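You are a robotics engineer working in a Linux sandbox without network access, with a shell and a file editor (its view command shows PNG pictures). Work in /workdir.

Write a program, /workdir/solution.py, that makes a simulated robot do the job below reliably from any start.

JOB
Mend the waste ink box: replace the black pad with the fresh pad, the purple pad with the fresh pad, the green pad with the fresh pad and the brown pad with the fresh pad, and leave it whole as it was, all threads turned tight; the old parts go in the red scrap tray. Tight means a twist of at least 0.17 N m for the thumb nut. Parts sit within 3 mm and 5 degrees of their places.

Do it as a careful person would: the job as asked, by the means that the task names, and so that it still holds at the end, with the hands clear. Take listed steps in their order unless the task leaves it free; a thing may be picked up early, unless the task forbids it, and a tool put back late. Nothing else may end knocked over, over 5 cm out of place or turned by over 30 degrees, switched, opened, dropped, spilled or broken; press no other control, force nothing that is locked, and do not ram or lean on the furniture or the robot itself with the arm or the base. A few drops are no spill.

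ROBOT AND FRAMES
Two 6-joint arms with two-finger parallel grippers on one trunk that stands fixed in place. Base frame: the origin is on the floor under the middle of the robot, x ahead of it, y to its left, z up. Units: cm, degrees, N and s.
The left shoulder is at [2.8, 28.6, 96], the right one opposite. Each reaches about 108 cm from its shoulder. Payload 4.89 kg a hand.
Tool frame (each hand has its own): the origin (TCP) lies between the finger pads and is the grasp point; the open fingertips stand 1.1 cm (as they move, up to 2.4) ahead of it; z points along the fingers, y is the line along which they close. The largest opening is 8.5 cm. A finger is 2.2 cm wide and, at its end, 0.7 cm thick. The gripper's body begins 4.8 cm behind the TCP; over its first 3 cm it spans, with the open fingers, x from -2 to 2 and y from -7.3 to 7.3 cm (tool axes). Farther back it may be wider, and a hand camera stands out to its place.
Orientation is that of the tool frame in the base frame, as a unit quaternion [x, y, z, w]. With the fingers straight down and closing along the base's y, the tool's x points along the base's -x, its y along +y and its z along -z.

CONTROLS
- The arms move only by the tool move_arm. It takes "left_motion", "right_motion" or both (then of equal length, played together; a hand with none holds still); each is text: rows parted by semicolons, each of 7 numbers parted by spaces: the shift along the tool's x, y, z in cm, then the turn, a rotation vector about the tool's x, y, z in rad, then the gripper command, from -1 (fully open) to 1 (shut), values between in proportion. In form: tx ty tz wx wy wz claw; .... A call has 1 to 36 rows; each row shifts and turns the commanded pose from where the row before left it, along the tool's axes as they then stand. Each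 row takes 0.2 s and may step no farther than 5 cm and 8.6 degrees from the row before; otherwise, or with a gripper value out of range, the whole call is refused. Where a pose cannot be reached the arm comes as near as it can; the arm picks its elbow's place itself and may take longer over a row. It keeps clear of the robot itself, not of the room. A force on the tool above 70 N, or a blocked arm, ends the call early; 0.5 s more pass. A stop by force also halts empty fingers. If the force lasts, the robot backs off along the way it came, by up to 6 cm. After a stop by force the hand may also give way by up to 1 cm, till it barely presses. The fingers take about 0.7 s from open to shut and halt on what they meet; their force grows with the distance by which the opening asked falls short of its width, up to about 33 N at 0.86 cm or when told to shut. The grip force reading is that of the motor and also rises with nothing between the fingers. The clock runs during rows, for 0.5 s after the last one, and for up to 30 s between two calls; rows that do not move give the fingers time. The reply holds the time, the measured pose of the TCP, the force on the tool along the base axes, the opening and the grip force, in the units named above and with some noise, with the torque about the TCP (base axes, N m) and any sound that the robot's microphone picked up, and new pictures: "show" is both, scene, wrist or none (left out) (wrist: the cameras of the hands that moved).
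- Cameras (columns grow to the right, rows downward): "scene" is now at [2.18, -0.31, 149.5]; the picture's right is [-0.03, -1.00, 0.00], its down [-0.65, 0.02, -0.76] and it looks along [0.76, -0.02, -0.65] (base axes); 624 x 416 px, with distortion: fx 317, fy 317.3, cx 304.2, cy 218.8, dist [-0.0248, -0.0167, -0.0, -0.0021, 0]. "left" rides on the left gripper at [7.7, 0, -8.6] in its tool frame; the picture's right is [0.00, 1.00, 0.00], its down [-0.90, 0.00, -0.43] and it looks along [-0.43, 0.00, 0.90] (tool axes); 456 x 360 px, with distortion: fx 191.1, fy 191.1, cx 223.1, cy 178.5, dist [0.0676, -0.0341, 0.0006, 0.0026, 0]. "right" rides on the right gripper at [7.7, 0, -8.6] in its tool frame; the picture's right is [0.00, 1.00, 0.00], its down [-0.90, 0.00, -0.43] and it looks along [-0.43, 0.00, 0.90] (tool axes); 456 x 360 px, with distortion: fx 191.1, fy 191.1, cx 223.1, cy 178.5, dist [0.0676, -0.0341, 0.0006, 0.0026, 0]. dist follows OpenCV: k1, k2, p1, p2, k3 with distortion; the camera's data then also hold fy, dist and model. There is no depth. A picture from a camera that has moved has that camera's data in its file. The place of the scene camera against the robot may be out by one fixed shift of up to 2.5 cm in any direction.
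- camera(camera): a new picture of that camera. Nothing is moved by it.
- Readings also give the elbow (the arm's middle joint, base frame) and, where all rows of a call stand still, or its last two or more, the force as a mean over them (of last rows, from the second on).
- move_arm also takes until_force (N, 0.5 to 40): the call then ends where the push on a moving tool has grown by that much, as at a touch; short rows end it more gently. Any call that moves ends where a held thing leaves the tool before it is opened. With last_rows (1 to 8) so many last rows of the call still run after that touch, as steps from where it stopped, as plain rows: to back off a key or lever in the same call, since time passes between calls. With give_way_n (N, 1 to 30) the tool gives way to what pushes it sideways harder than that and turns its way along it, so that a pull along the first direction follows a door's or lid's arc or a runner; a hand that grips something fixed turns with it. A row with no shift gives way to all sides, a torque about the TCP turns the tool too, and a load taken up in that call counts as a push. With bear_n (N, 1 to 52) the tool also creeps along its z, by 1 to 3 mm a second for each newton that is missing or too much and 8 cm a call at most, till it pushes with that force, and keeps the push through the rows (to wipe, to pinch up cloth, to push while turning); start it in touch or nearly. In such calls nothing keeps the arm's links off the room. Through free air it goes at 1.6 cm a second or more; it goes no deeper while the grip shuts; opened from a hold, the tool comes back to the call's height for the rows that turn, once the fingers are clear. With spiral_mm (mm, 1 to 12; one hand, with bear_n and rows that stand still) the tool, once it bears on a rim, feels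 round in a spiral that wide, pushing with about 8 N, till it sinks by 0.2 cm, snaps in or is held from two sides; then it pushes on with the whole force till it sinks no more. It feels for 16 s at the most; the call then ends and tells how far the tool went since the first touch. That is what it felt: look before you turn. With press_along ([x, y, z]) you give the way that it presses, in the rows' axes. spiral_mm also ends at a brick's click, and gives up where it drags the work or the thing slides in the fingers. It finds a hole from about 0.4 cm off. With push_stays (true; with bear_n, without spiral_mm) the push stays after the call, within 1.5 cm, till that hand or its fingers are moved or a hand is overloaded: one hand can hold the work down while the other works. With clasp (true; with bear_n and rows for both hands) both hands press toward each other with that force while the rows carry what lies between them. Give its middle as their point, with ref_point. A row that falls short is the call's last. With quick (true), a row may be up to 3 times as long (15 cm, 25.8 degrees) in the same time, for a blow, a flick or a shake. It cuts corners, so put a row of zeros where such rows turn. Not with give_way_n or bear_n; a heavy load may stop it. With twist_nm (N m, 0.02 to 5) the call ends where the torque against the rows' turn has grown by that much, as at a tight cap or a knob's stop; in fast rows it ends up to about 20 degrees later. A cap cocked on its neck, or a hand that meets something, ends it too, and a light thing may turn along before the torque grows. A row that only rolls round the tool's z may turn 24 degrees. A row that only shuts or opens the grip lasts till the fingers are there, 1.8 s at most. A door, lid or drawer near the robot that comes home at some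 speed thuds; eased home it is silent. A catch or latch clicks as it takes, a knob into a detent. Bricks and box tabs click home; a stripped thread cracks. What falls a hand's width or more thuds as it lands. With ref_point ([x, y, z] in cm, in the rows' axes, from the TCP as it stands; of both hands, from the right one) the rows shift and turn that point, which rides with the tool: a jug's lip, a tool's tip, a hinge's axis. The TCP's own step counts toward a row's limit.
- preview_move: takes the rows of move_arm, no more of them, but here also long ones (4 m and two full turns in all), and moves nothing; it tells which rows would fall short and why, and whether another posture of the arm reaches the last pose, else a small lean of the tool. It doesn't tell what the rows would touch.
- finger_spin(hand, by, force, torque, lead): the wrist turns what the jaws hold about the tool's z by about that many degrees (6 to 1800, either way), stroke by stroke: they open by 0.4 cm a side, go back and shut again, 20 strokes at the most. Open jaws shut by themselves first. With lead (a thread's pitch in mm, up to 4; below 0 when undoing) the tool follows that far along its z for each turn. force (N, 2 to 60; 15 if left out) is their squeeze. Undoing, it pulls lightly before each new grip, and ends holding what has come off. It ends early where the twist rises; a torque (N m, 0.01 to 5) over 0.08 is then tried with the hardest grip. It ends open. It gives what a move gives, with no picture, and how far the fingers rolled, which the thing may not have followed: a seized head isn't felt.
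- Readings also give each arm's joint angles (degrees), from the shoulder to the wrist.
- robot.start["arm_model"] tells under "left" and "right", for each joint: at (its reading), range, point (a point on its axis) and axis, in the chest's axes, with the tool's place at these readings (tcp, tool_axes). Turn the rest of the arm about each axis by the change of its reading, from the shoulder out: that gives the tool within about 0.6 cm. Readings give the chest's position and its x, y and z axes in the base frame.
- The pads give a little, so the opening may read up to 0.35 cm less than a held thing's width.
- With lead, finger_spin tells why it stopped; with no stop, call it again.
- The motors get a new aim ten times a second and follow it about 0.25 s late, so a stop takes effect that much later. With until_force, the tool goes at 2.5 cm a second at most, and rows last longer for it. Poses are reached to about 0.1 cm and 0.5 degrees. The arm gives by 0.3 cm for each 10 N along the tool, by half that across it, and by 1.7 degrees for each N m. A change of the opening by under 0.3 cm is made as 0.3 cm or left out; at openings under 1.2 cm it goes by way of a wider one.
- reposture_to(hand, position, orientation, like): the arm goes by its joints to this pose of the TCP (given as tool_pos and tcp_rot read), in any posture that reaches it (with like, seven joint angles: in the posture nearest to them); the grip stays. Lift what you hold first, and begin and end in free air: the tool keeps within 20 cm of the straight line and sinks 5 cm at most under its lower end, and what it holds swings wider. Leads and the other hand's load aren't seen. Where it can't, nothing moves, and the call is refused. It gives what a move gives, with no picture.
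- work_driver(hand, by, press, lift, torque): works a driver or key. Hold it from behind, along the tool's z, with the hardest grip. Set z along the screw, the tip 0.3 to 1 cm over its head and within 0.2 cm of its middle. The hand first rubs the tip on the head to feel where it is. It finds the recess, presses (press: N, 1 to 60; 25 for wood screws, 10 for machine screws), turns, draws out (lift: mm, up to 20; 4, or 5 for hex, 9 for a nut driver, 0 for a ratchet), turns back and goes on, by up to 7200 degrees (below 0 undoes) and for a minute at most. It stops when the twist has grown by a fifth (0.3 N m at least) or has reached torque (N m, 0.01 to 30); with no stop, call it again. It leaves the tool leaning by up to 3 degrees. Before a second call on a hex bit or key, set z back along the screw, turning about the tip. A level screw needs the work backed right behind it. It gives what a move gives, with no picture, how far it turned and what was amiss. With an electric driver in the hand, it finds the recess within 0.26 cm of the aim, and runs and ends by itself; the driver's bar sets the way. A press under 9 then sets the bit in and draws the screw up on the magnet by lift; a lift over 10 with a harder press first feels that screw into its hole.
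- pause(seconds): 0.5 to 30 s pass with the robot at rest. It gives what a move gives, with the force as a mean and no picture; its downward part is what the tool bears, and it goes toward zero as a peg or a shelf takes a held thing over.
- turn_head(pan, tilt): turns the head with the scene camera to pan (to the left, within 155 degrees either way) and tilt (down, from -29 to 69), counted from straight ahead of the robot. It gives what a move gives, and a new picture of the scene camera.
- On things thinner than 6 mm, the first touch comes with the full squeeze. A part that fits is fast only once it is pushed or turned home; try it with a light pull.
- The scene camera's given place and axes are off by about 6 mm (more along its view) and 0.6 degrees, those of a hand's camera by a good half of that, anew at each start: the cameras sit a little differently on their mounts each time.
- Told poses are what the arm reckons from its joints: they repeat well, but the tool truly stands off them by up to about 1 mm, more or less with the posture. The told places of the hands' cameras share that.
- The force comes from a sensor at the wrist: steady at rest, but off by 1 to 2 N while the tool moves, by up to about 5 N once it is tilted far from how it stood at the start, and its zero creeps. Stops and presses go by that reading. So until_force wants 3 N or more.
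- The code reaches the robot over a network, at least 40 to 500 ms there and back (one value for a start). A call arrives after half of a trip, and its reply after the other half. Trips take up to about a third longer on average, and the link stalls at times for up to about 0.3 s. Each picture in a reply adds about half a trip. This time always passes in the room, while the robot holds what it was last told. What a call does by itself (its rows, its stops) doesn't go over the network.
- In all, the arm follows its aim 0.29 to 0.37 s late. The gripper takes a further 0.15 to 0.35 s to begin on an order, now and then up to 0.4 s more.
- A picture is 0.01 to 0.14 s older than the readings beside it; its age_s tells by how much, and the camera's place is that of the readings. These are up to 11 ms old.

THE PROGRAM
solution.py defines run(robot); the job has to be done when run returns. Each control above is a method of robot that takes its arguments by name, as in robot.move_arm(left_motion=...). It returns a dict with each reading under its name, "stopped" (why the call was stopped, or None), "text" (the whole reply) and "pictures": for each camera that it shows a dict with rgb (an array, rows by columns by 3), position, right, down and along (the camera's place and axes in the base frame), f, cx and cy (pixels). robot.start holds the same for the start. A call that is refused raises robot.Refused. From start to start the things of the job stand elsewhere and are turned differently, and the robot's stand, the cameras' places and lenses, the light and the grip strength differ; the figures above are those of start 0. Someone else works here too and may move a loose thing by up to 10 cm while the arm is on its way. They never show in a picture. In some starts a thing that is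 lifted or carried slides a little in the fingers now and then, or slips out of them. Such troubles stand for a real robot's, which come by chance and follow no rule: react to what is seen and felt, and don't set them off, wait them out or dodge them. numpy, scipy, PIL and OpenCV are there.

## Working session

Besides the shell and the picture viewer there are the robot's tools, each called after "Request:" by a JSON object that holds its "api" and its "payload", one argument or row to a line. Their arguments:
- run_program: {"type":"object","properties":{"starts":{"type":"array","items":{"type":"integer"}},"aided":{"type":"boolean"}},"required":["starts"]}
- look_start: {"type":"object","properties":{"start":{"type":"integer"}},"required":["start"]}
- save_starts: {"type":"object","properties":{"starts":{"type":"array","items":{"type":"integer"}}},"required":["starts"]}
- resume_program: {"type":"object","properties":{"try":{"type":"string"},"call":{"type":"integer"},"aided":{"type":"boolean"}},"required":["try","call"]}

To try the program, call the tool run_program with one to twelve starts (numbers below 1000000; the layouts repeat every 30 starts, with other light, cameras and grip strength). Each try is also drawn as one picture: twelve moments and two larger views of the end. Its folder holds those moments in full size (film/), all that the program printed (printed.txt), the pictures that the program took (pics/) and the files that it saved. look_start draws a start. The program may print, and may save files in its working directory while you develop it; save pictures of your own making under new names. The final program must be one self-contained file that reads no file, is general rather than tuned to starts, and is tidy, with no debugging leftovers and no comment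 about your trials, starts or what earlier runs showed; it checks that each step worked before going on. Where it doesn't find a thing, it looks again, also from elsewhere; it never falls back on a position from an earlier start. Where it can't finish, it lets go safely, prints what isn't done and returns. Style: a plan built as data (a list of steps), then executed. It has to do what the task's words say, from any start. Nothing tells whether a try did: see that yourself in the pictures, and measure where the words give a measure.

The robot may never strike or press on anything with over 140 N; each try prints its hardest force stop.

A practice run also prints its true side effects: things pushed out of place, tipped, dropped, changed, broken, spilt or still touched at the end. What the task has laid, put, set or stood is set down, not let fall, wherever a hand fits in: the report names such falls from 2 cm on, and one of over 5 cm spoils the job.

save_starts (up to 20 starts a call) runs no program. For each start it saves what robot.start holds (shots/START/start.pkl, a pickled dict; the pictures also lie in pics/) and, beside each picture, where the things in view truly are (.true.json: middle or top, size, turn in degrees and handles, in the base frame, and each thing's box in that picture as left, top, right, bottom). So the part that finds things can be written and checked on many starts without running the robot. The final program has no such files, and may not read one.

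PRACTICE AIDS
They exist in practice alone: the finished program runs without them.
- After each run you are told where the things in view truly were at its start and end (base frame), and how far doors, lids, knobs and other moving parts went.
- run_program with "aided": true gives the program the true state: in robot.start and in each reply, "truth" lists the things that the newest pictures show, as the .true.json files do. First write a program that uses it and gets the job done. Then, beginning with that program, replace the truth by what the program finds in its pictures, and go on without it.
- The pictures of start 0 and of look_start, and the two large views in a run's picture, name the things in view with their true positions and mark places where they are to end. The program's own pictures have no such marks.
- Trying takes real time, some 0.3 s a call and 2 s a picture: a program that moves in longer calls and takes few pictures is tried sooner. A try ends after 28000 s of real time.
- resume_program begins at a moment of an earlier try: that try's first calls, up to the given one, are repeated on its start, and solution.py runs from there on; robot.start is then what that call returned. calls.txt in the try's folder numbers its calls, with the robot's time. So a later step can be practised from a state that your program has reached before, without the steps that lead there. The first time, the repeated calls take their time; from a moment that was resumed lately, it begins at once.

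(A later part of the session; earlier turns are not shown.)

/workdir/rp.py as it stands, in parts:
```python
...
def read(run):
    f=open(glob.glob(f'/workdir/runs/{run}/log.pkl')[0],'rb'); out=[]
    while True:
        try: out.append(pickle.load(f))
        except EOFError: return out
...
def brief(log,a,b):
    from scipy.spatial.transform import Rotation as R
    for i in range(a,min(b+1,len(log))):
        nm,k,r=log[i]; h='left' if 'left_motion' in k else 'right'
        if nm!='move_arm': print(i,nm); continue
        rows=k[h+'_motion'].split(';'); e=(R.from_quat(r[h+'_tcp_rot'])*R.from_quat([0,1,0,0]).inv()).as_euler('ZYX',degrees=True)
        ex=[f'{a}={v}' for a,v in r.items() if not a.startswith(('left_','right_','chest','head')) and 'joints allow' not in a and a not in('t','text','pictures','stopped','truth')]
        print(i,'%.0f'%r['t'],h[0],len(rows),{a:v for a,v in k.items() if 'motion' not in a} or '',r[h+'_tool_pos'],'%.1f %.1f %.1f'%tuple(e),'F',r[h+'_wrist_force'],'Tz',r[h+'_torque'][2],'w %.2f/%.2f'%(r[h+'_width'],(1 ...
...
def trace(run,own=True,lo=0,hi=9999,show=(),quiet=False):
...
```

View /workdir/tmp/a.png

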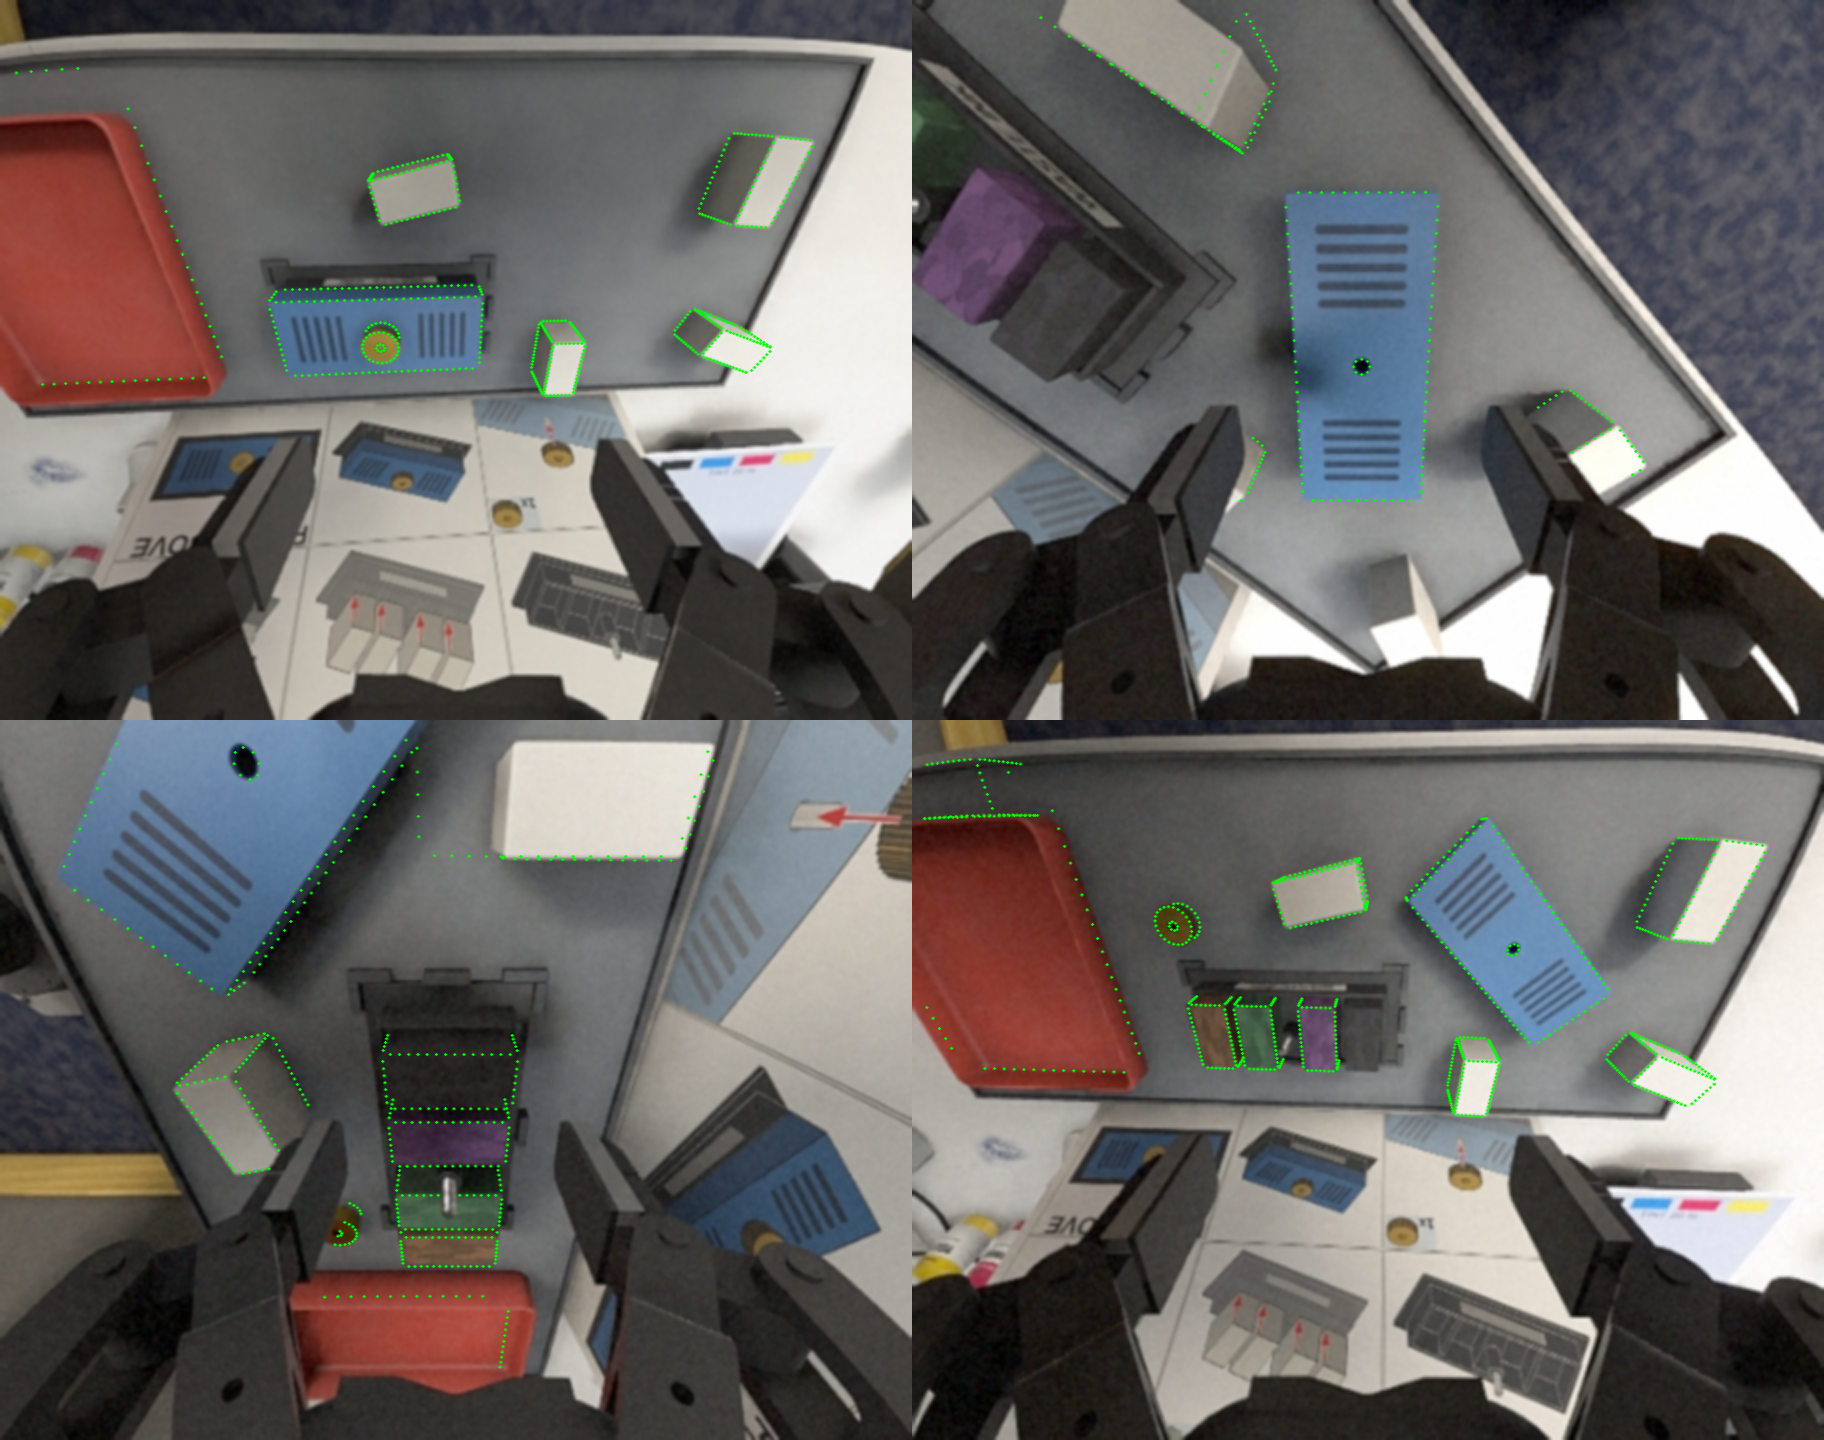

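```bash
cd /workdir && python3 -c "
from rp import *
trace('010_start7')
log=read('010_start7'); brief(log,160,182); brief(log,220,240)
" | cut -c1-230
```

```text
29 moved  FOUND red 2.49 FOUND white 0.21 FOUND white 0.38 FOUND white 0.28 FOUND white 0.29
83  
88 moved red 0.11/2.43 *yel 0.64/0.15 whi 0.77/0.41
90  *blu 0.72/0.15 yel 0.57/0.17 whi 0.63/0.27
96  whi 0.77/0.32 whi 0.84/0.29
101  *blu 0.75/0.12 whi 0.74/0.33 whi 0.81/0.30 whi 0.68/0.19
105  whi 0.88/0.33 *bla 0.39/0.24
111  red 0.48/2.59 yel 0.57/0.15
116  red 0.42/2.56 yel 0.52/0.16 *bla 0.68/0.18
118  yel 0.65/0.15 *whi 0.73/0.24 whi 0.76/0.32
124  blu 0.59/0.21 whi 0.88/0.33
129  blu 0.59/0.21 *whi 0.77/0.21 whi 0.82/0.34
131  whi 0.82/0.37 *pur 0.62/0.23
137 moved red 0.32/2.83 yel 0.57/0.20 bla 0.27/0.25 LOST black
139 moved red 0.34/3.40 yel 0.63/0.14 FOUND black 0.33
141  red 0.47/1.76 yel 0.63/0.17 bla 0.17/0.38 LOST black
146  red 0.42/1.87 yel 0.67/0.18 *pur 0.66/0.19 FOUND black 0.44
148  blu 0.76/0.11 *whi 0.65/0.25 whi 0.80/0.24
154  whi 0.70/0.31
159  *whi 0.92/0.18 whi 0.69/0.30
161  bla 0.76/0.45 *gre 0.69/0.21
167 moved red 0.33/1.73 yel 0.63/0.18 pur 0.09/nan LOST purple
169  red 0.87/0.39 yel 0.64/0.18 bla 0.35/0.44 LOST purple
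While trying to put the green pad in the scrap tray: the green pad doesn't go down into its place
174  yel 0.16/0.13 whi 0.59/0.29 LOST yellow LOST purple
179 moved whi 0.55/0.30 *gre 0.68/0.18 FOUND yellow 0.16 FOUND purple 0.85
181  yel 0.64/0.15 whi 0.69/0.28 bla 0.72/0.50 pur 0.40/1.02 *gre 0.59/0.21
187 moved red 0.80/0.34 yel 0.55/0.21 bla 0.62/0.43 pur 0.14/0.80
189  red 0.77/0.36 yel 0.56/0.19 bla 0.63/0.41 pur 0.64/0.41
194  red 0.87/0.37 yel 0.59/0.19 bla 0.61/0.42 pur 0.72/0.39 *gre 0.69/0.17
196  *whi 0.72/0.23
202  yel 0.51/0.20
207  *whi 0.92/0.18 bla 0.60/0.46
209  yel 0.52/0.19 bla 0.66/0.42 *bro 0.70/0.20
215  red 0.71/0.32 bla 0.28/0.36 pur 0.64/0.38 gre 0.59/0.22 LOST black
220  red 0.89/0.31 pur 0.67/0.39 gre 0.47/0.21 *bro 0.60/0.18 LOST black
222  red 0.68/0.52 blu 0.93/0.16 yel 0.73/0.14 whi 0.74/0.22 pur 0.63/0.38 gre 0.58/0.17 FOUND black 0.41
224  blu 0.89/0.13 *whi 0.82/0.20
230  yel 0.66/0.14 pur 0.58/0.41
235  blu 0.85/0.26 yel 0.66/0.13 *whi 0.84/0.21 bla 0.59/0.50 pur 0.56/0.40
237  yel 0.61/0.13 *whi 0.84/0.24
243  yel 0.44/0.21
While trying to fit a fresh pad in place of the brown one: the fresh pad slipped out of the fingers
248 moved red 0.67/0.52 blu 0.94/0.18 yel 0.70/0.15 bla 0.61/0.42 pur 0.58/0.37 gre 0.65/0.17 FOUND white 0.19
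250  *whi 0.67/0.18
256  blu 0.91/0.28 yel 0.49/0.13
261  blu 0.91/0.26 yel 0.56/0.13 *whi 0.70/0.26
263  yel 0.59/0.13 *whi 0.75/0.23
269  yel 0.45/0.21
274  yel 0.46/0.22 *whi 0.89/0.23 bla 0.62/0.42
276  *blu 0.75/0.12
282  yel 0.57/0.19
287  *blu 0.69/0.14 yel 0.55/0.20
289  *yel 0.61/0.14 pur 0.60/0.42
295  bla 0.51/0.44
300  *yel 0.58/0.19 bla 0.60/0.43
The box is mended.
160 363 l 2  [76.68, -0.19, 83.84] -90.0 0.0 0.0 F [-0.3, 0.5, 0.3] Tz -0.02 w 6.40/6.40 gf 0.1 
161 364 l 1 {'show': 'wrist'} [76.68, -0.19, 83.84] -90.0 -0.2 0.0 F [0.1, 0.5, -0.1] Tz -0.01 w 6.40/6.40 gf 0.1 
162 365 l 1  [76.58, -0.17, 83.86] -89.5 0.4 0.1 F [0.4, 0.3, 0.2] Tz -0.01 w 6.40/6.40 gf 0.0 
163 368 l 10 {'until_force': 3.5} [76.6, -0.17, 79.5] -89.5 0.0 0.0 F [-0.1, 0.2, 0.4] Tz -0.01 w 6.40/6.40 gf 0.1 
164 370 l 1  [76.56, -0.18, 79.62] -89.5 -0.1 0.2 F [-0.5, -0.1, 3.1] Tz -0.02 w 4.64/3.90 gf 29.5 
165 372 l 6  [76.58, -0.15, 83.7] -89.5 -0.2 -0.0 F [-0.1, -0.1, -1.1] Tz -0.01 w 4.64/3.90 gf 28.7 
166 376 l 16  [65.1, -17.86, 83.84] -0.1 -0.0 -0.1 F [-0.2, 0.4, -0.5] Tz -0.02 w 4.64/3.90 gf 29.0 
167 377 l 1 {'show': 'wrist'} [65.11, -17.85, 83.87] -0.2 -0.0 -0.1 F [0.2, 0.2, -0.2] Tz -0.02 w 4.64/3.90 gf 28.9 
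168 379 l 1  [67.1, -17.66, 83.8] 0.8 -0.1 -0.1 F [-0.7, 0.1, -0.1] Tz -0.03 w 4.64/3.90 gf 28.4 
169 380 l 1 {'show': 'wrist'} [67.09, -17.65, 83.77] 0.8 -0.1 -0.1 F [-0.2, 0.0, -0.3] Tz -0.02 w 4.64/3.90 gf 29.3 
170 382 l 1  [67.1, -17.66, 83.75] 0.3 -0.1 0.5 F [-0.3, 0.0, -0.1] Tz -0.01 w 4.64/3.90 gf 28.7 
171 383 l 15 {'until_force': 3.5} [67.19, -17.65, 83.39] 0.3 -0.1 0.5 F [0.1, -0.2, 0.8] Tz -0.01 w 4.64/3.90 gf 29.1 stopped in row 3 (left hand): the force on the tool changed by as much as was asked; the commanded pose now lies
172 384 l 1  [67.18, -17.73, 83.85] 0.3 0.3 0.0 F [-0.3, 0.2, -0.3] Tz 0.0 w 4.64/3.90 gf 28.9 
173 388 l 13  [67.23, 1.49, 83.84] -89.8 0.3 0.2 F [-0.2, -0.3, -0.1] Tz -0.01 w 4.64/3.90 gf 28.9 
174 389 l 1 {'show': 'wrist'} [67.22, 1.48, 83.8] -89.8 0.3 0.2 F [-0.2, -0.1, -0.4] Tz -0.01 w 4.64/3.90 gf 28.9 
175 392 l 1  [67.09, 1.42, 83.81] -89.8 -0.2 0.1 F [0.0, -0.2, -0.4] Tz -0.02 w 4.64/3.90 gf 28.7 
176 395 l 16 {'until_force': 3.5} [67.17, 1.4, 79.24] -89.8 -0.2 0.1 F [-0.1, -0.1, 0.5] Tz -0.01 w 4.64/3.90 gf 28.8 stopped in row 14 (left hand): the force on the tool changed by as much as was asked; the commanded pose now lie
177 397 l 1  [67.17, 1.4, 79.24] -89.8 -0.2 0.1 F [0.1, 0.0, 0.2] Tz -0.02 w 6.43/6.40 gf 0.0 
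178 399 l 6  [67.13, 1.41, 83.83] -89.8 -0.2 0.1 F [0.0, -0.2, -0.2] Tz -0.02 w 6.43/6.40 gf 0.1 
179 400 l 1 {'show': 'wrist'} [67.14, 1.41, 83.82] -89.8 -0.2 0.1 F [-0.1, -0.5, -0.7] Tz -0.02 w 6.43/6.40 gf 0.0 
180 405 l 12  [66.94, 1.29, 83.85] -0.1 -6.8 0.2 F [0.1, 0.1, 0.1] Tz -0.01 w 6.43/6.40 gf 0.1 
181 406 l 1 {'show': 'wrist'} [66.94, 1.29, 83.84] -0.2 -6.8 0.2 F [-0.3, 0.2, 0.3] Tz 0.0 w 3.92/3.90 gf 0.0 
182 408 l 1  [66.94, 1.29, 83.84] -0.2 -6.8 0.2 F [0.2, -0.2, 0.2] Tz -0.01 w 3.92/3.90 gf 0.0 
220 488 l 1 {'show': 'wrist'} [69.87, -23.03, 83.87] -90.1 -6.7 0.1 F [-0.3, -0.6, -1.4] Tz -0.04 w 6.43/6.40 gf 0.0 
221 493 l 13  [71.95, 8.35, 95.87] 0.5 -7.0 -3.8 F [0.0, 0.0, -0.6] Tz -0.01 w 6.43/6.40 gf 0.0 
222 494 l 1 {'show': 'wrist'} [71.94, 8.31, 95.86] 0.3 -7.0 -3.7 F [-0.1, -0.6, -0.5] Tz -0.01 w 8.51/8.50 gf 0.1 
223 501 l 6  [80.75, 28.91, 83.08] 2.7 -0.0 0.1 F [-0.3, 0.0, 0.8] Tz -0.03 w 8.51/8.50 gf 0.0 
224 502 l 1 {'show': 'wrist'} [80.74, 28.91, 83.03] 2.7 -0.0 0.2 F [0.1, -0.1, 0.6] Tz -0.03 w 3.92/3.90 gf 0.1 
225 504 l 1  [81.08, 28.77, 83.11] 3.9 0.0 -0.2 F [-0.6, -0.1, -0.1] Tz -0.03 w 3.92/3.90 gf 0.1 
226 507 l 11 {'until_force': 3.5} [80.88, 28.74, 78.57] 3.4 -0.0 0.3 F [-0.2, 0.5, 0.5] Tz -0.03 w 3.92/3.90 gf 0.0 
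227 509 l 1  [80.88, 28.74, 78.6] 3.4 -0.0 0.3 F [-0.2, 0.5, 0.4] Tz -0.02 w 1.84/1.40 gf 14.2 
228 511 l 6  [80.92, 28.72, 83.3] 3.4 -0.0 0.3 F [-0.3, 0.1, 0.1] Tz -0.03 w 1.84/1.40 gf 13.6 
229 514 l 11  [67.03, -0.53, 83.43] 0.5 0.1 -0.5 F [0.1, 0.3, 0.0] Tz -0.03 w 1.84/1.40 gf 13.9 
230 515 l 1 {'show': 'wrist'} [67.03, -0.52, 83.46] 0.5 0.1 -0.5 F [0.1, 0.7, 0.1] Tz -0.02 w 1.84/1.40 gf 14.0 
231 517 l 1  [67.03, -0.53, 83.46] -0.1 0.1 -0.0 F [-0.1, 0.4, 0.2] Tz -0.02 w 1.84/1.40 gf 13.6 
232 521 l 17 {'until_force': 3.5} [67.05, -0.53, 78.61] -0.1 0.0 0.0 F [0.0, -0.3, 0.9] Tz -0.04 w 1.84/1.40 gf 13.9 stopped in row 16 (left hand): the force on the tool changed by as much as was asked; the commanded pose now lies
233 522 l 1  [67.05, -0.53, 78.61] -0.1 0.0 0.0 F [0.3, 0.1, 0.9] Tz -0.04 w 3.97/3.90 gf 0.1 
234 525 l 8  [67.03, -0.53, 84.27] -0.1 0.0 0.0 F [0.0, 0.2, -0.7] Tz -0.04 w 3.97/3.90 gf 0.1 
235 526 l 1 {'show': 'wrist'} [67.03, -0.52, 84.24] -0.1 0.0 0.0 F [0.1, 0.2, -0.6] Tz -0.04 w 3.97/3.90 gf 0.0 
236 529 l 12  [67.15, -0.56, 84.29] -89.7 0.1 0.1 F [-0.2, 0.1, 0.1] Tz -0.02 w 3.97/3.90 gf 0.1 
237 531 l 1 {'show': 'wrist'} [67.15, -0.56, 84.29] -89.6 0.1 0.1 F [-0.1, 0.1, 0.3] Tz -0.01 w 6.43/6.40 gf 0.1 
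238 532 l 1  [67.15, -0.56, 84.29] -90.2 0.1 0.1 F [-0.4, 0.2, 0.1] Tz -0.02 w 6.43/6.40 gf 0.1 
239 535 l 12 {'until_force': 3.5} [67.17, -0.55, 79.18] -90.6 0.1 0.1 F [-0.1, -0.3, 0.6] Tz -0.01 w 6.43/6.40 gf 0.1 
240 537 l 1  [67.18, -0.56, 79.29] -90.6 0.0 0.2 F [-0.5, 0.1, 2.4] Tz -0.01 w 4.16/3.90 gf 5.6 
```

```bash
cd /workdir && python3 -c "
from rp import *
trace('010_start16',lo=180)
log=read('010_start16'); brief(log,226,280); brief(log,318,333)
" | cut -c1-230
```

```text
183  blu 0.86/0.06 yel 0.43/0.08 *whi 0.86/0.16
185  blu 0.68/0.05 yel 0.59/0.10 *bro 0.78/0.11
191  red 0.73/0.42 yel 0.58/0.10 bla 0.70/0.15 pur 0.78/0.14 gre 0.76/0.16
196  red 0.80/0.49 yel 0.58/0.10 bla 0.72/0.15 pur 0.87/0.15 gre 0.71/0.16 *bro 0.75/0.11
199  *whi 0.71/0.19
205  blu 0.74/0.10
210  blu 0.72/0.11 *whi 0.77/0.14
213  *whi 0.75/0.17
219  blu 0.84/0.05 yel 0.61/0.08
225  blu 0.71/0.05 yel 0.60/0.09 *whi 0.85/0.15
227  *blu 0.80/0.13 yel 0.56/0.15
233  yel 0.64/0.09
While trying to put the cover on: the cover doesn't go down into its place
239  yel 0.60/0.14
244  *blu 0.81/0.13 yel 0.60/0.15
246  *blu 0.80/0.12 yel 0.60/0.16
252  yel 0.66/0.10
258  *blu 0.81/0.03 yel 0.66/0.09
260  *yel 0.69/0.12 bla 0.70/0.19 pur 0.75/0.17 gre 0.75/0.18
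266  
271  *yel 0.51/0.07
The box is mended.
226 532 r 3  [76.18, -12.36, 83.79] 90.0 0.2 -0.1 F [0.5, 0.5, 0.1] Tz 0.0 w 6.43/6.40 gf 0.1 
227 533 r 1 {'show': 'wrist'} [76.18, -12.35, 83.8] 90.5 0.2 0.0 F [0.6, 0.0, 0.5] Tz -0.01 w 7.24/7.20 gf 0.0 
228 535 r 1  [76.2, -12.23, 83.82] 90.2 -0.2 -0.1 F [0.4, 0.1, 0.1] Tz 0.0 w 7.24/7.20 gf 0.1 
229 539 r 15 {'until_force': 3.5} [76.24, -12.29, 76.99] 90.2 0.2 0.1 F [0.5, 0.0, 0.5] Tz 0.0 w 7.24/7.20 gf 0.0 
230 540 r 1  [76.24, -12.29, 77.01] 90.2 0.3 0.2 F [0.6, 0.1, 0.5] Tz 0.0 w 5.81/5.20 gf 36.9 
231 542 r 6  [76.23, -12.28, 81.8] 90.2 0.3 0.2 F [0.6, 0.2, -0.4] Tz -0.01 w 5.81/5.20 gf 36.9 
232 545 r 7  [86.77, -13.03, 83.69] 90.2 -0.1 0.1 F [0.1, 0.1, -0.3] Tz 0.01 w 5.81/5.20 gf 37.1 
233 546 r 1 {'show': 'wrist'} [86.77, -13.06, 83.71] 90.2 -0.1 0.1 F [0.0, 0.1, -0.4] Tz 0.01 w 5.81/5.20 gf 36.8 
234 547 r 1  [86.77, -13.06, 83.71] 90.2 -0.1 0.1 F [-0.1, 0.1, -0.4] Tz 0.0 w 5.81/5.20 gf 37.3 
235 550 r 22 {'until_force': 3.5} [86.83, -13.0, 81.25] 89.7 -0.0 -0.3 F [-0.2, 0.0, -0.1] Tz 0.01 w 5.81/5.20 gf 37.3 stopped in row 12 (right hand): the force on the tool changed by as much as was asked; the commanded pose now l
236 555 r 2 {'bear_n': 6, 'spiral_mm': 4, 'press_along': [0.0, 0.0057, 1.0]} [86.81, -12.94, 80.57] 89.7 1.2 1.5 F [-0.1, 0.0, 3.7] Tz 0.01 w 5.81/5.20 gf 37.0 stopped in row 2 (right hand): it sank and bears again, or is held fro
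237 556 r 2  [86.82, -12.96, 81.8] 89.7 1.1 1.4 F [0.0, 0.5, -0.4] Tz 0.0 w 5.81/5.20 gf 37.2 
238 560 r 7  [77.28, -11.57, 83.77] 90.2 0.4 0.1 F [0.5, -0.1, -0.1] Tz 0.0 w 5.81/5.20 gf 36.7 
239 561 r 1 {'show': 'wrist'} [77.29, -11.57, 83.77] 90.2 0.4 0.1 F [0.8, -0.3, -0.1] Tz 0.01 w 5.81/5.20 gf 37.2 
240 564 r 1  [77.3, -11.46, 83.76] 89.7 -0.2 0.0 F [0.6, -0.2, -0.4] Tz 0.01 w 5.81/5.20 gf 37.2 
241 568 r 20 {'until_force': 3.5} [77.31, -11.57, 77.02] 90.2 -0.2 -0.0 F [0.5, 0.2, 0.6] Tz 0.03 w 5.81/5.20 gf 37.1 stopped in row 20 (right hand): the force on the tool changed by as much as was asked; the commanded pose now li
242 570 r 1  [77.31, -11.57, 77.03] 90.1 -0.2 -0.0 F [0.3, 0.1, 0.3] Tz 0.02 w 7.21/7.20 gf 0.1 
243 573 r 9  [77.31, -11.59, 83.64] 90.1 -0.2 -0.0 F [0.2, 0.2, -0.1] Tz -0.03 w 7.21/7.20 gf 0.0 
244 574 r 1 {'show': 'wrist'} [77.3, -11.59, 83.64] 90.1 -0.2 -0.0 F [0.3, 0.0, -0.1] Tz -0.02 w 7.21/7.20 gf 0.0 
245 575 r 1  [77.45, -11.63, 83.6] 90.1 -0.2 -0.0 F [0.5, -0.2, 0.2] Tz -0.01 w 7.21/7.20 gf 0.1 
246 576 r 1 {'show': 'wrist'} [77.45, -11.63, 83.6] 90.1 -0.2 -0.0 F [0.6, -0.4, 0.1] Tz -0.01 w 7.21/7.20 gf 0.1 
247 578 r 1  [77.36, -11.59, 83.57] 90.6 -0.2 -0.0 F [0.5, -0.3, 0.0] Tz -0.01 w 7.21/7.20 gf 0.3 
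248 582 r 15 {'until_force': 3.5} [77.34, -11.58, 76.84] 90.6 0.2 0.1 F [0.0, -0.5, 0.2] Tz 0.03 w 7.21/7.20 gf 0.0 
249 584 r 1  [77.34, -11.58, 76.84] 90.6 0.4 0.1 F [0.0, 0.0, 0.3] Tz 0.05 w 5.81/5.20 gf 33.5 
250 587 r 7  [77.34, -11.6, 81.64] 90.6 0.4 0.2 F [0.8, 0.1, -0.9] Tz -0.01 w 5.81/5.20 gf 33.2 
251 589 r 7  [86.8, -13.06, 83.65] 89.6 0.1 -0.2 F [0.1, -0.2, -0.5] Tz 0.01 w 5.81/5.20 gf 33.4 
252 590 r 1 {'show': 'wrist'} [86.81, -13.04, 83.68] 89.6 0.2 -0.3 F [0.0, 0.0, -0.5] Tz 0.0 w 5.81/5.20 gf 33.0 
253 592 r 1  [86.83, -13.05, 83.68] 90.2 -0.1 0.2 F [-0.7, 0.2, -0.7] Tz 0.0 w 5.81/5.20 gf 33.3 
254 595 r 23 {'until_force': 3.5} [86.73, -12.97, 80.98] 90.0 -0.2 -0.3 F [0.4, -0.1, 0.2] Tz 0.0 w 5.81/5.20 gf 33.6 stopped in row 14 (right hand): the force on the tool changed by as much as was asked; the commanded pose now li
255 601 r 2 {'bear_n': 6, 'spiral_mm': 4, 'press_along': [0.0028, 0.0057, 1.0]} [86.73, -13.05, 79.44] 90.2 0.2 0.1 F [0.4, -0.5, 1.5] Tz 0.01 w 5.81/5.20 gf 33.7 stopped in row 2 (right hand): it sank and bears again, or is held 
256 602 r 1  [86.73, -13.06, 79.44] 90.2 0.2 0.1 F [0.3, 0.0, 0.5] Tz 0.02 w 7.24/7.20 gf 0.1 
257 604 r 6  [86.75, -13.05, 83.61] 90.2 0.2 0.0 F [0.3, 0.1, -0.4] Tz -0.01 w 7.24/7.20 gf 0.0 
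258 606 r 1 {'show': 'wrist'} [86.75, -13.05, 83.6] 90.2 0.2 0.1 F [0.6, 0.0, -0.4] Tz -0.01 w 7.24/7.20 gf 0.1 
259 609 r 13  [79.87, -21.95, 83.62] -0.2 -0.1 0.1 F [0.1, 0.1, 0.0] Tz -0.02 w 7.21/7.20 gf 0.0 
260 611 r 1 {'show': 'wrist'} [79.88, -21.94, 83.64] -0.2 -0.1 0.1 F [0.1, 0.0, 0.1] Tz -0.01 w 3.84/3.80 gf 0.1 
261 612 r 1  [79.9, -21.86, 83.64] -0.2 -0.1 0.1 F [0.3, 0.0, 0.1] Tz -0.01 w 3.84/3.80 gf 0.0 
262 616 r 14 {'until_force': 3.5} [79.89, -21.92, 77.24] 0.3 0.1 -0.5 F [0.6, -0.1, 0.0] Tz 0.0 w 3.81/3.80 gf 0.0 
263 618 r 1  [79.89, -21.92, 77.25] 0.3 0.1 -0.5 F [0.8, -0.3, 0.1] Tz -0.01 w 2.35/1.80 gf 32.1 
264 620 r 6  [79.9, -21.91, 81.91] 0.3 0.1 -0.5 F [0.5, -0.2, -0.4] Tz -0.03 w 2.35/1.80 gf 31.9 
265 622 r 7  [86.77, -13.04, 84.01] 0.3 0.1 0.1 F [-0.3, -0.2, -0.9] Tz 0.02 w 2.35/1.80 gf 32.1 
266 624 r 1 {'show': 'wrist'} [86.77, -13.04, 83.98] 0.3 0.1 0.1 F [-0.1, -0.2, -0.7] Tz 0.02 w 2.35/1.80 gf 32.4 
267 625 r 1  [86.77, -13.04, 83.97] -0.2 0.1 0.1 F [-0.3, -0.4, -0.7] Tz 0.01 w 2.35/1.80 gf 32.2 
268 628 r 13 {'until_force': 3.5} [86.79, -13.04, 82.53] -0.2 0.1 0.1 F [0.6, 0.0, 0.6] Tz -0.01 w 2.35/1.80 gf 32.3 stopped in row 13 (right hand): the force on the tool changed by as much as was asked; the commanded pose now lie
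269 630 r 1  [86.79, -13.04, 82.53] -0.2 0.1 0.1 F [0.8, -0.2, 0.0] Tz 0.0 w 3.77/3.80 gf 0.0 
270 632 r 3  [86.81, -13.05, 84.33] -0.2 0.1 0.1 F [0.0, -0.2, -0.6] Tz -0.02 w 3.77/3.80 gf 0.0 
271 633 r 1 {'show': 'wrist'} [86.83, -13.07, 84.3] -0.2 0.1 0.1 F [0.1, -0.2, -0.6] Tz -0.01 w 3.77/3.80 gf 0.2 
272 638 r 21  [86.8, -13.05, 84.33] 150.9 0.4 -0.2 F [0.4, 0.1, -0.4] Tz 0.01 w 3.77/3.80 gf 0.1 
273 639 r 1  [86.82, -13.05, 84.36] 150.8 0.5 -0.3 F [0.3, -0.2, -0.3] Tz 0.02 w 3.77/3.80 gf 0.1 
274 640 r 1  [86.76, -13.02, 84.38] 150.8 -0.3 -0.1 F [0.2, -0.4, -0.3] Tz 0.01 w 3.77/3.80 gf 0.0 
275 642 r 5 {'until_force': 3.5} [86.8, -13.04, 82.56] 150.8 -0.2 0.4 F [0.1, 0.1, 0.0] Tz 0.02 w 3.77/3.80 gf 0.1 
276 644 r 1  [86.8, -13.06, 82.57] 150.8 -0.2 0.4 F [-0.1, -0.1, 0.3] Tz 0.02 w 2.35/1.95 gf 24.0 
277 645 r 1  [86.8, -13.06, 82.57] 150.8 -0.2 0.4 F [-0.3, -0.4, 2.7] Tz 0.02 w 2.35/1.95 gf 24.3 
278 650 r 20 {'twist_nm': 0.08} [86.78, -12.93, 82.48] -129.3 -0.1 -0.2 F [-0.8, 2.6, 0.8] Tz 0.06 w 2.35/1.95 gf 24.5 
279 652 r 1  [86.85, -13.04, 82.45] -129.2 -0.2 -0.2 F [0.1, 0.3, -0.3] Tz 0.0 w 3.47/3.50 gf 0.0 
280 655 r 12  [86.85, -13.02, 82.44] 150.7 0.0 0.1 F [0.3, 0.1, -0.1] Tz -0.02 w 3.47/3.50 gf 0.1 
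318 752 r 1  [86.74, -13.04, 82.05] 150.6 0.1 0.1 F [0.5, -0.3, -0.4] Tz 0.0 w 2.45/1.95 gf 27.2 
319 753 r 1  [86.74, -13.04, 82.05] 150.6 0.1 0.1 F [0.6, -0.6, 1.9] Tz 0.01 w 2.45/1.95 gf 27.3 
320 757 r 20 {'twist_nm': 0.08} [86.76, -13.04, 81.98] -68.7 0.2 0.1 F [0.9, -0.5, 0.3] Tz -0.11 w 2.35/1.95 gf 26.2 stopped in row 17 (right hand): the torque grew by the amount asked; the commanded pose is now the measured one s
321 758 r 1  [86.76, -13.04, 81.98] -68.2 0.2 0.1 F [0.5, -0.2, -0.3] Tz 0.01 w 3.47/3.50 gf 0.1 
322 760 r 5  [86.76, -13.04, 81.99] 50.9 -0.1 0.2 F [0.4, -0.4, -0.6] Tz 0.01 w 3.47/3.50 gf 0.0 
323 762 r 1  [86.74, -13.04, 81.87] 50.9 -0.1 0.2 F [0.9, -0.2, -0.3] Tz 0.0 w 3.47/3.50 gf 0.0 
324 763 r 1  [86.74, -13.05, 81.88] 50.9 -0.0 0.1 F [0.9, -0.6, -0.4] Tz 0.01 w 2.35/1.40 gf 37.4 
325 766 r 32 {'twist_nm': 0.28} [86.72, -13.04, 81.88] 40.4 -0.1 0.1 F [0.5, -0.2, -0.2] Tz -0.18 w 2.35/1.40 gf 38.2 stopped in row 5 (right hand): the torque grew by the amount asked; the commanded pose is now the measured one s
326 768 r 1  [86.72, -13.04, 81.88] 40.5 -0.1 0.1 F [0.4, -0.3, -0.2] Tz 0.0 w 3.77/3.80 gf 0.1 
327 770 r 4  [86.69, -13.04, 84.29] 40.5 -0.1 0.1 F [0.6, -0.3, -0.7] Tz 0.0 w 3.77/3.80 gf 0.0 
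328 772 r 6  [86.82, -13.07, 84.41] 0.1 -0.1 -0.0 F [0.4, -0.1, -0.6] Tz 0.01 w 3.77/3.80 gf 0.1 
329 774 r 1  [86.82, -13.07, 84.41] 0.1 -0.1 0.1 F [0.1, -0.2, -0.6] Tz 0.0 w 1.16/1.20 gf 0.1 
330 775 r 1  [86.82, -13.07, 84.41] 0.1 -0.1 0.1 F [0.0, -0.1, -0.5] Tz 0.01 w 1.16/1.20 gf 0.0 
331 778 r 12 {'until_force': 3.5} [86.8, -12.92, 83.08] 0.1 0.5 -0.3 F [0.7, -0.5, 0.3] Tz 0.0 w 1.16/1.20 gf 0.1 stopped in row 10 (right hand): the force on the tool changed by as much as was asked; the commanded pose now lies o
332 779 r 2  [86.76, -12.92, 84.47] 0.1 0.5 -0.3 F [0.8, -0.1, -0.5] Tz -0.01 w 1.16/1.20 gf 0.0 
333 782 r 12  [49.81, -41.88, 104.75] -0.5 -0.5 0.2 F [0.4, -0.3, -0.6] Tz -0.02 w 1.16/1.20 gf 0.0 
```

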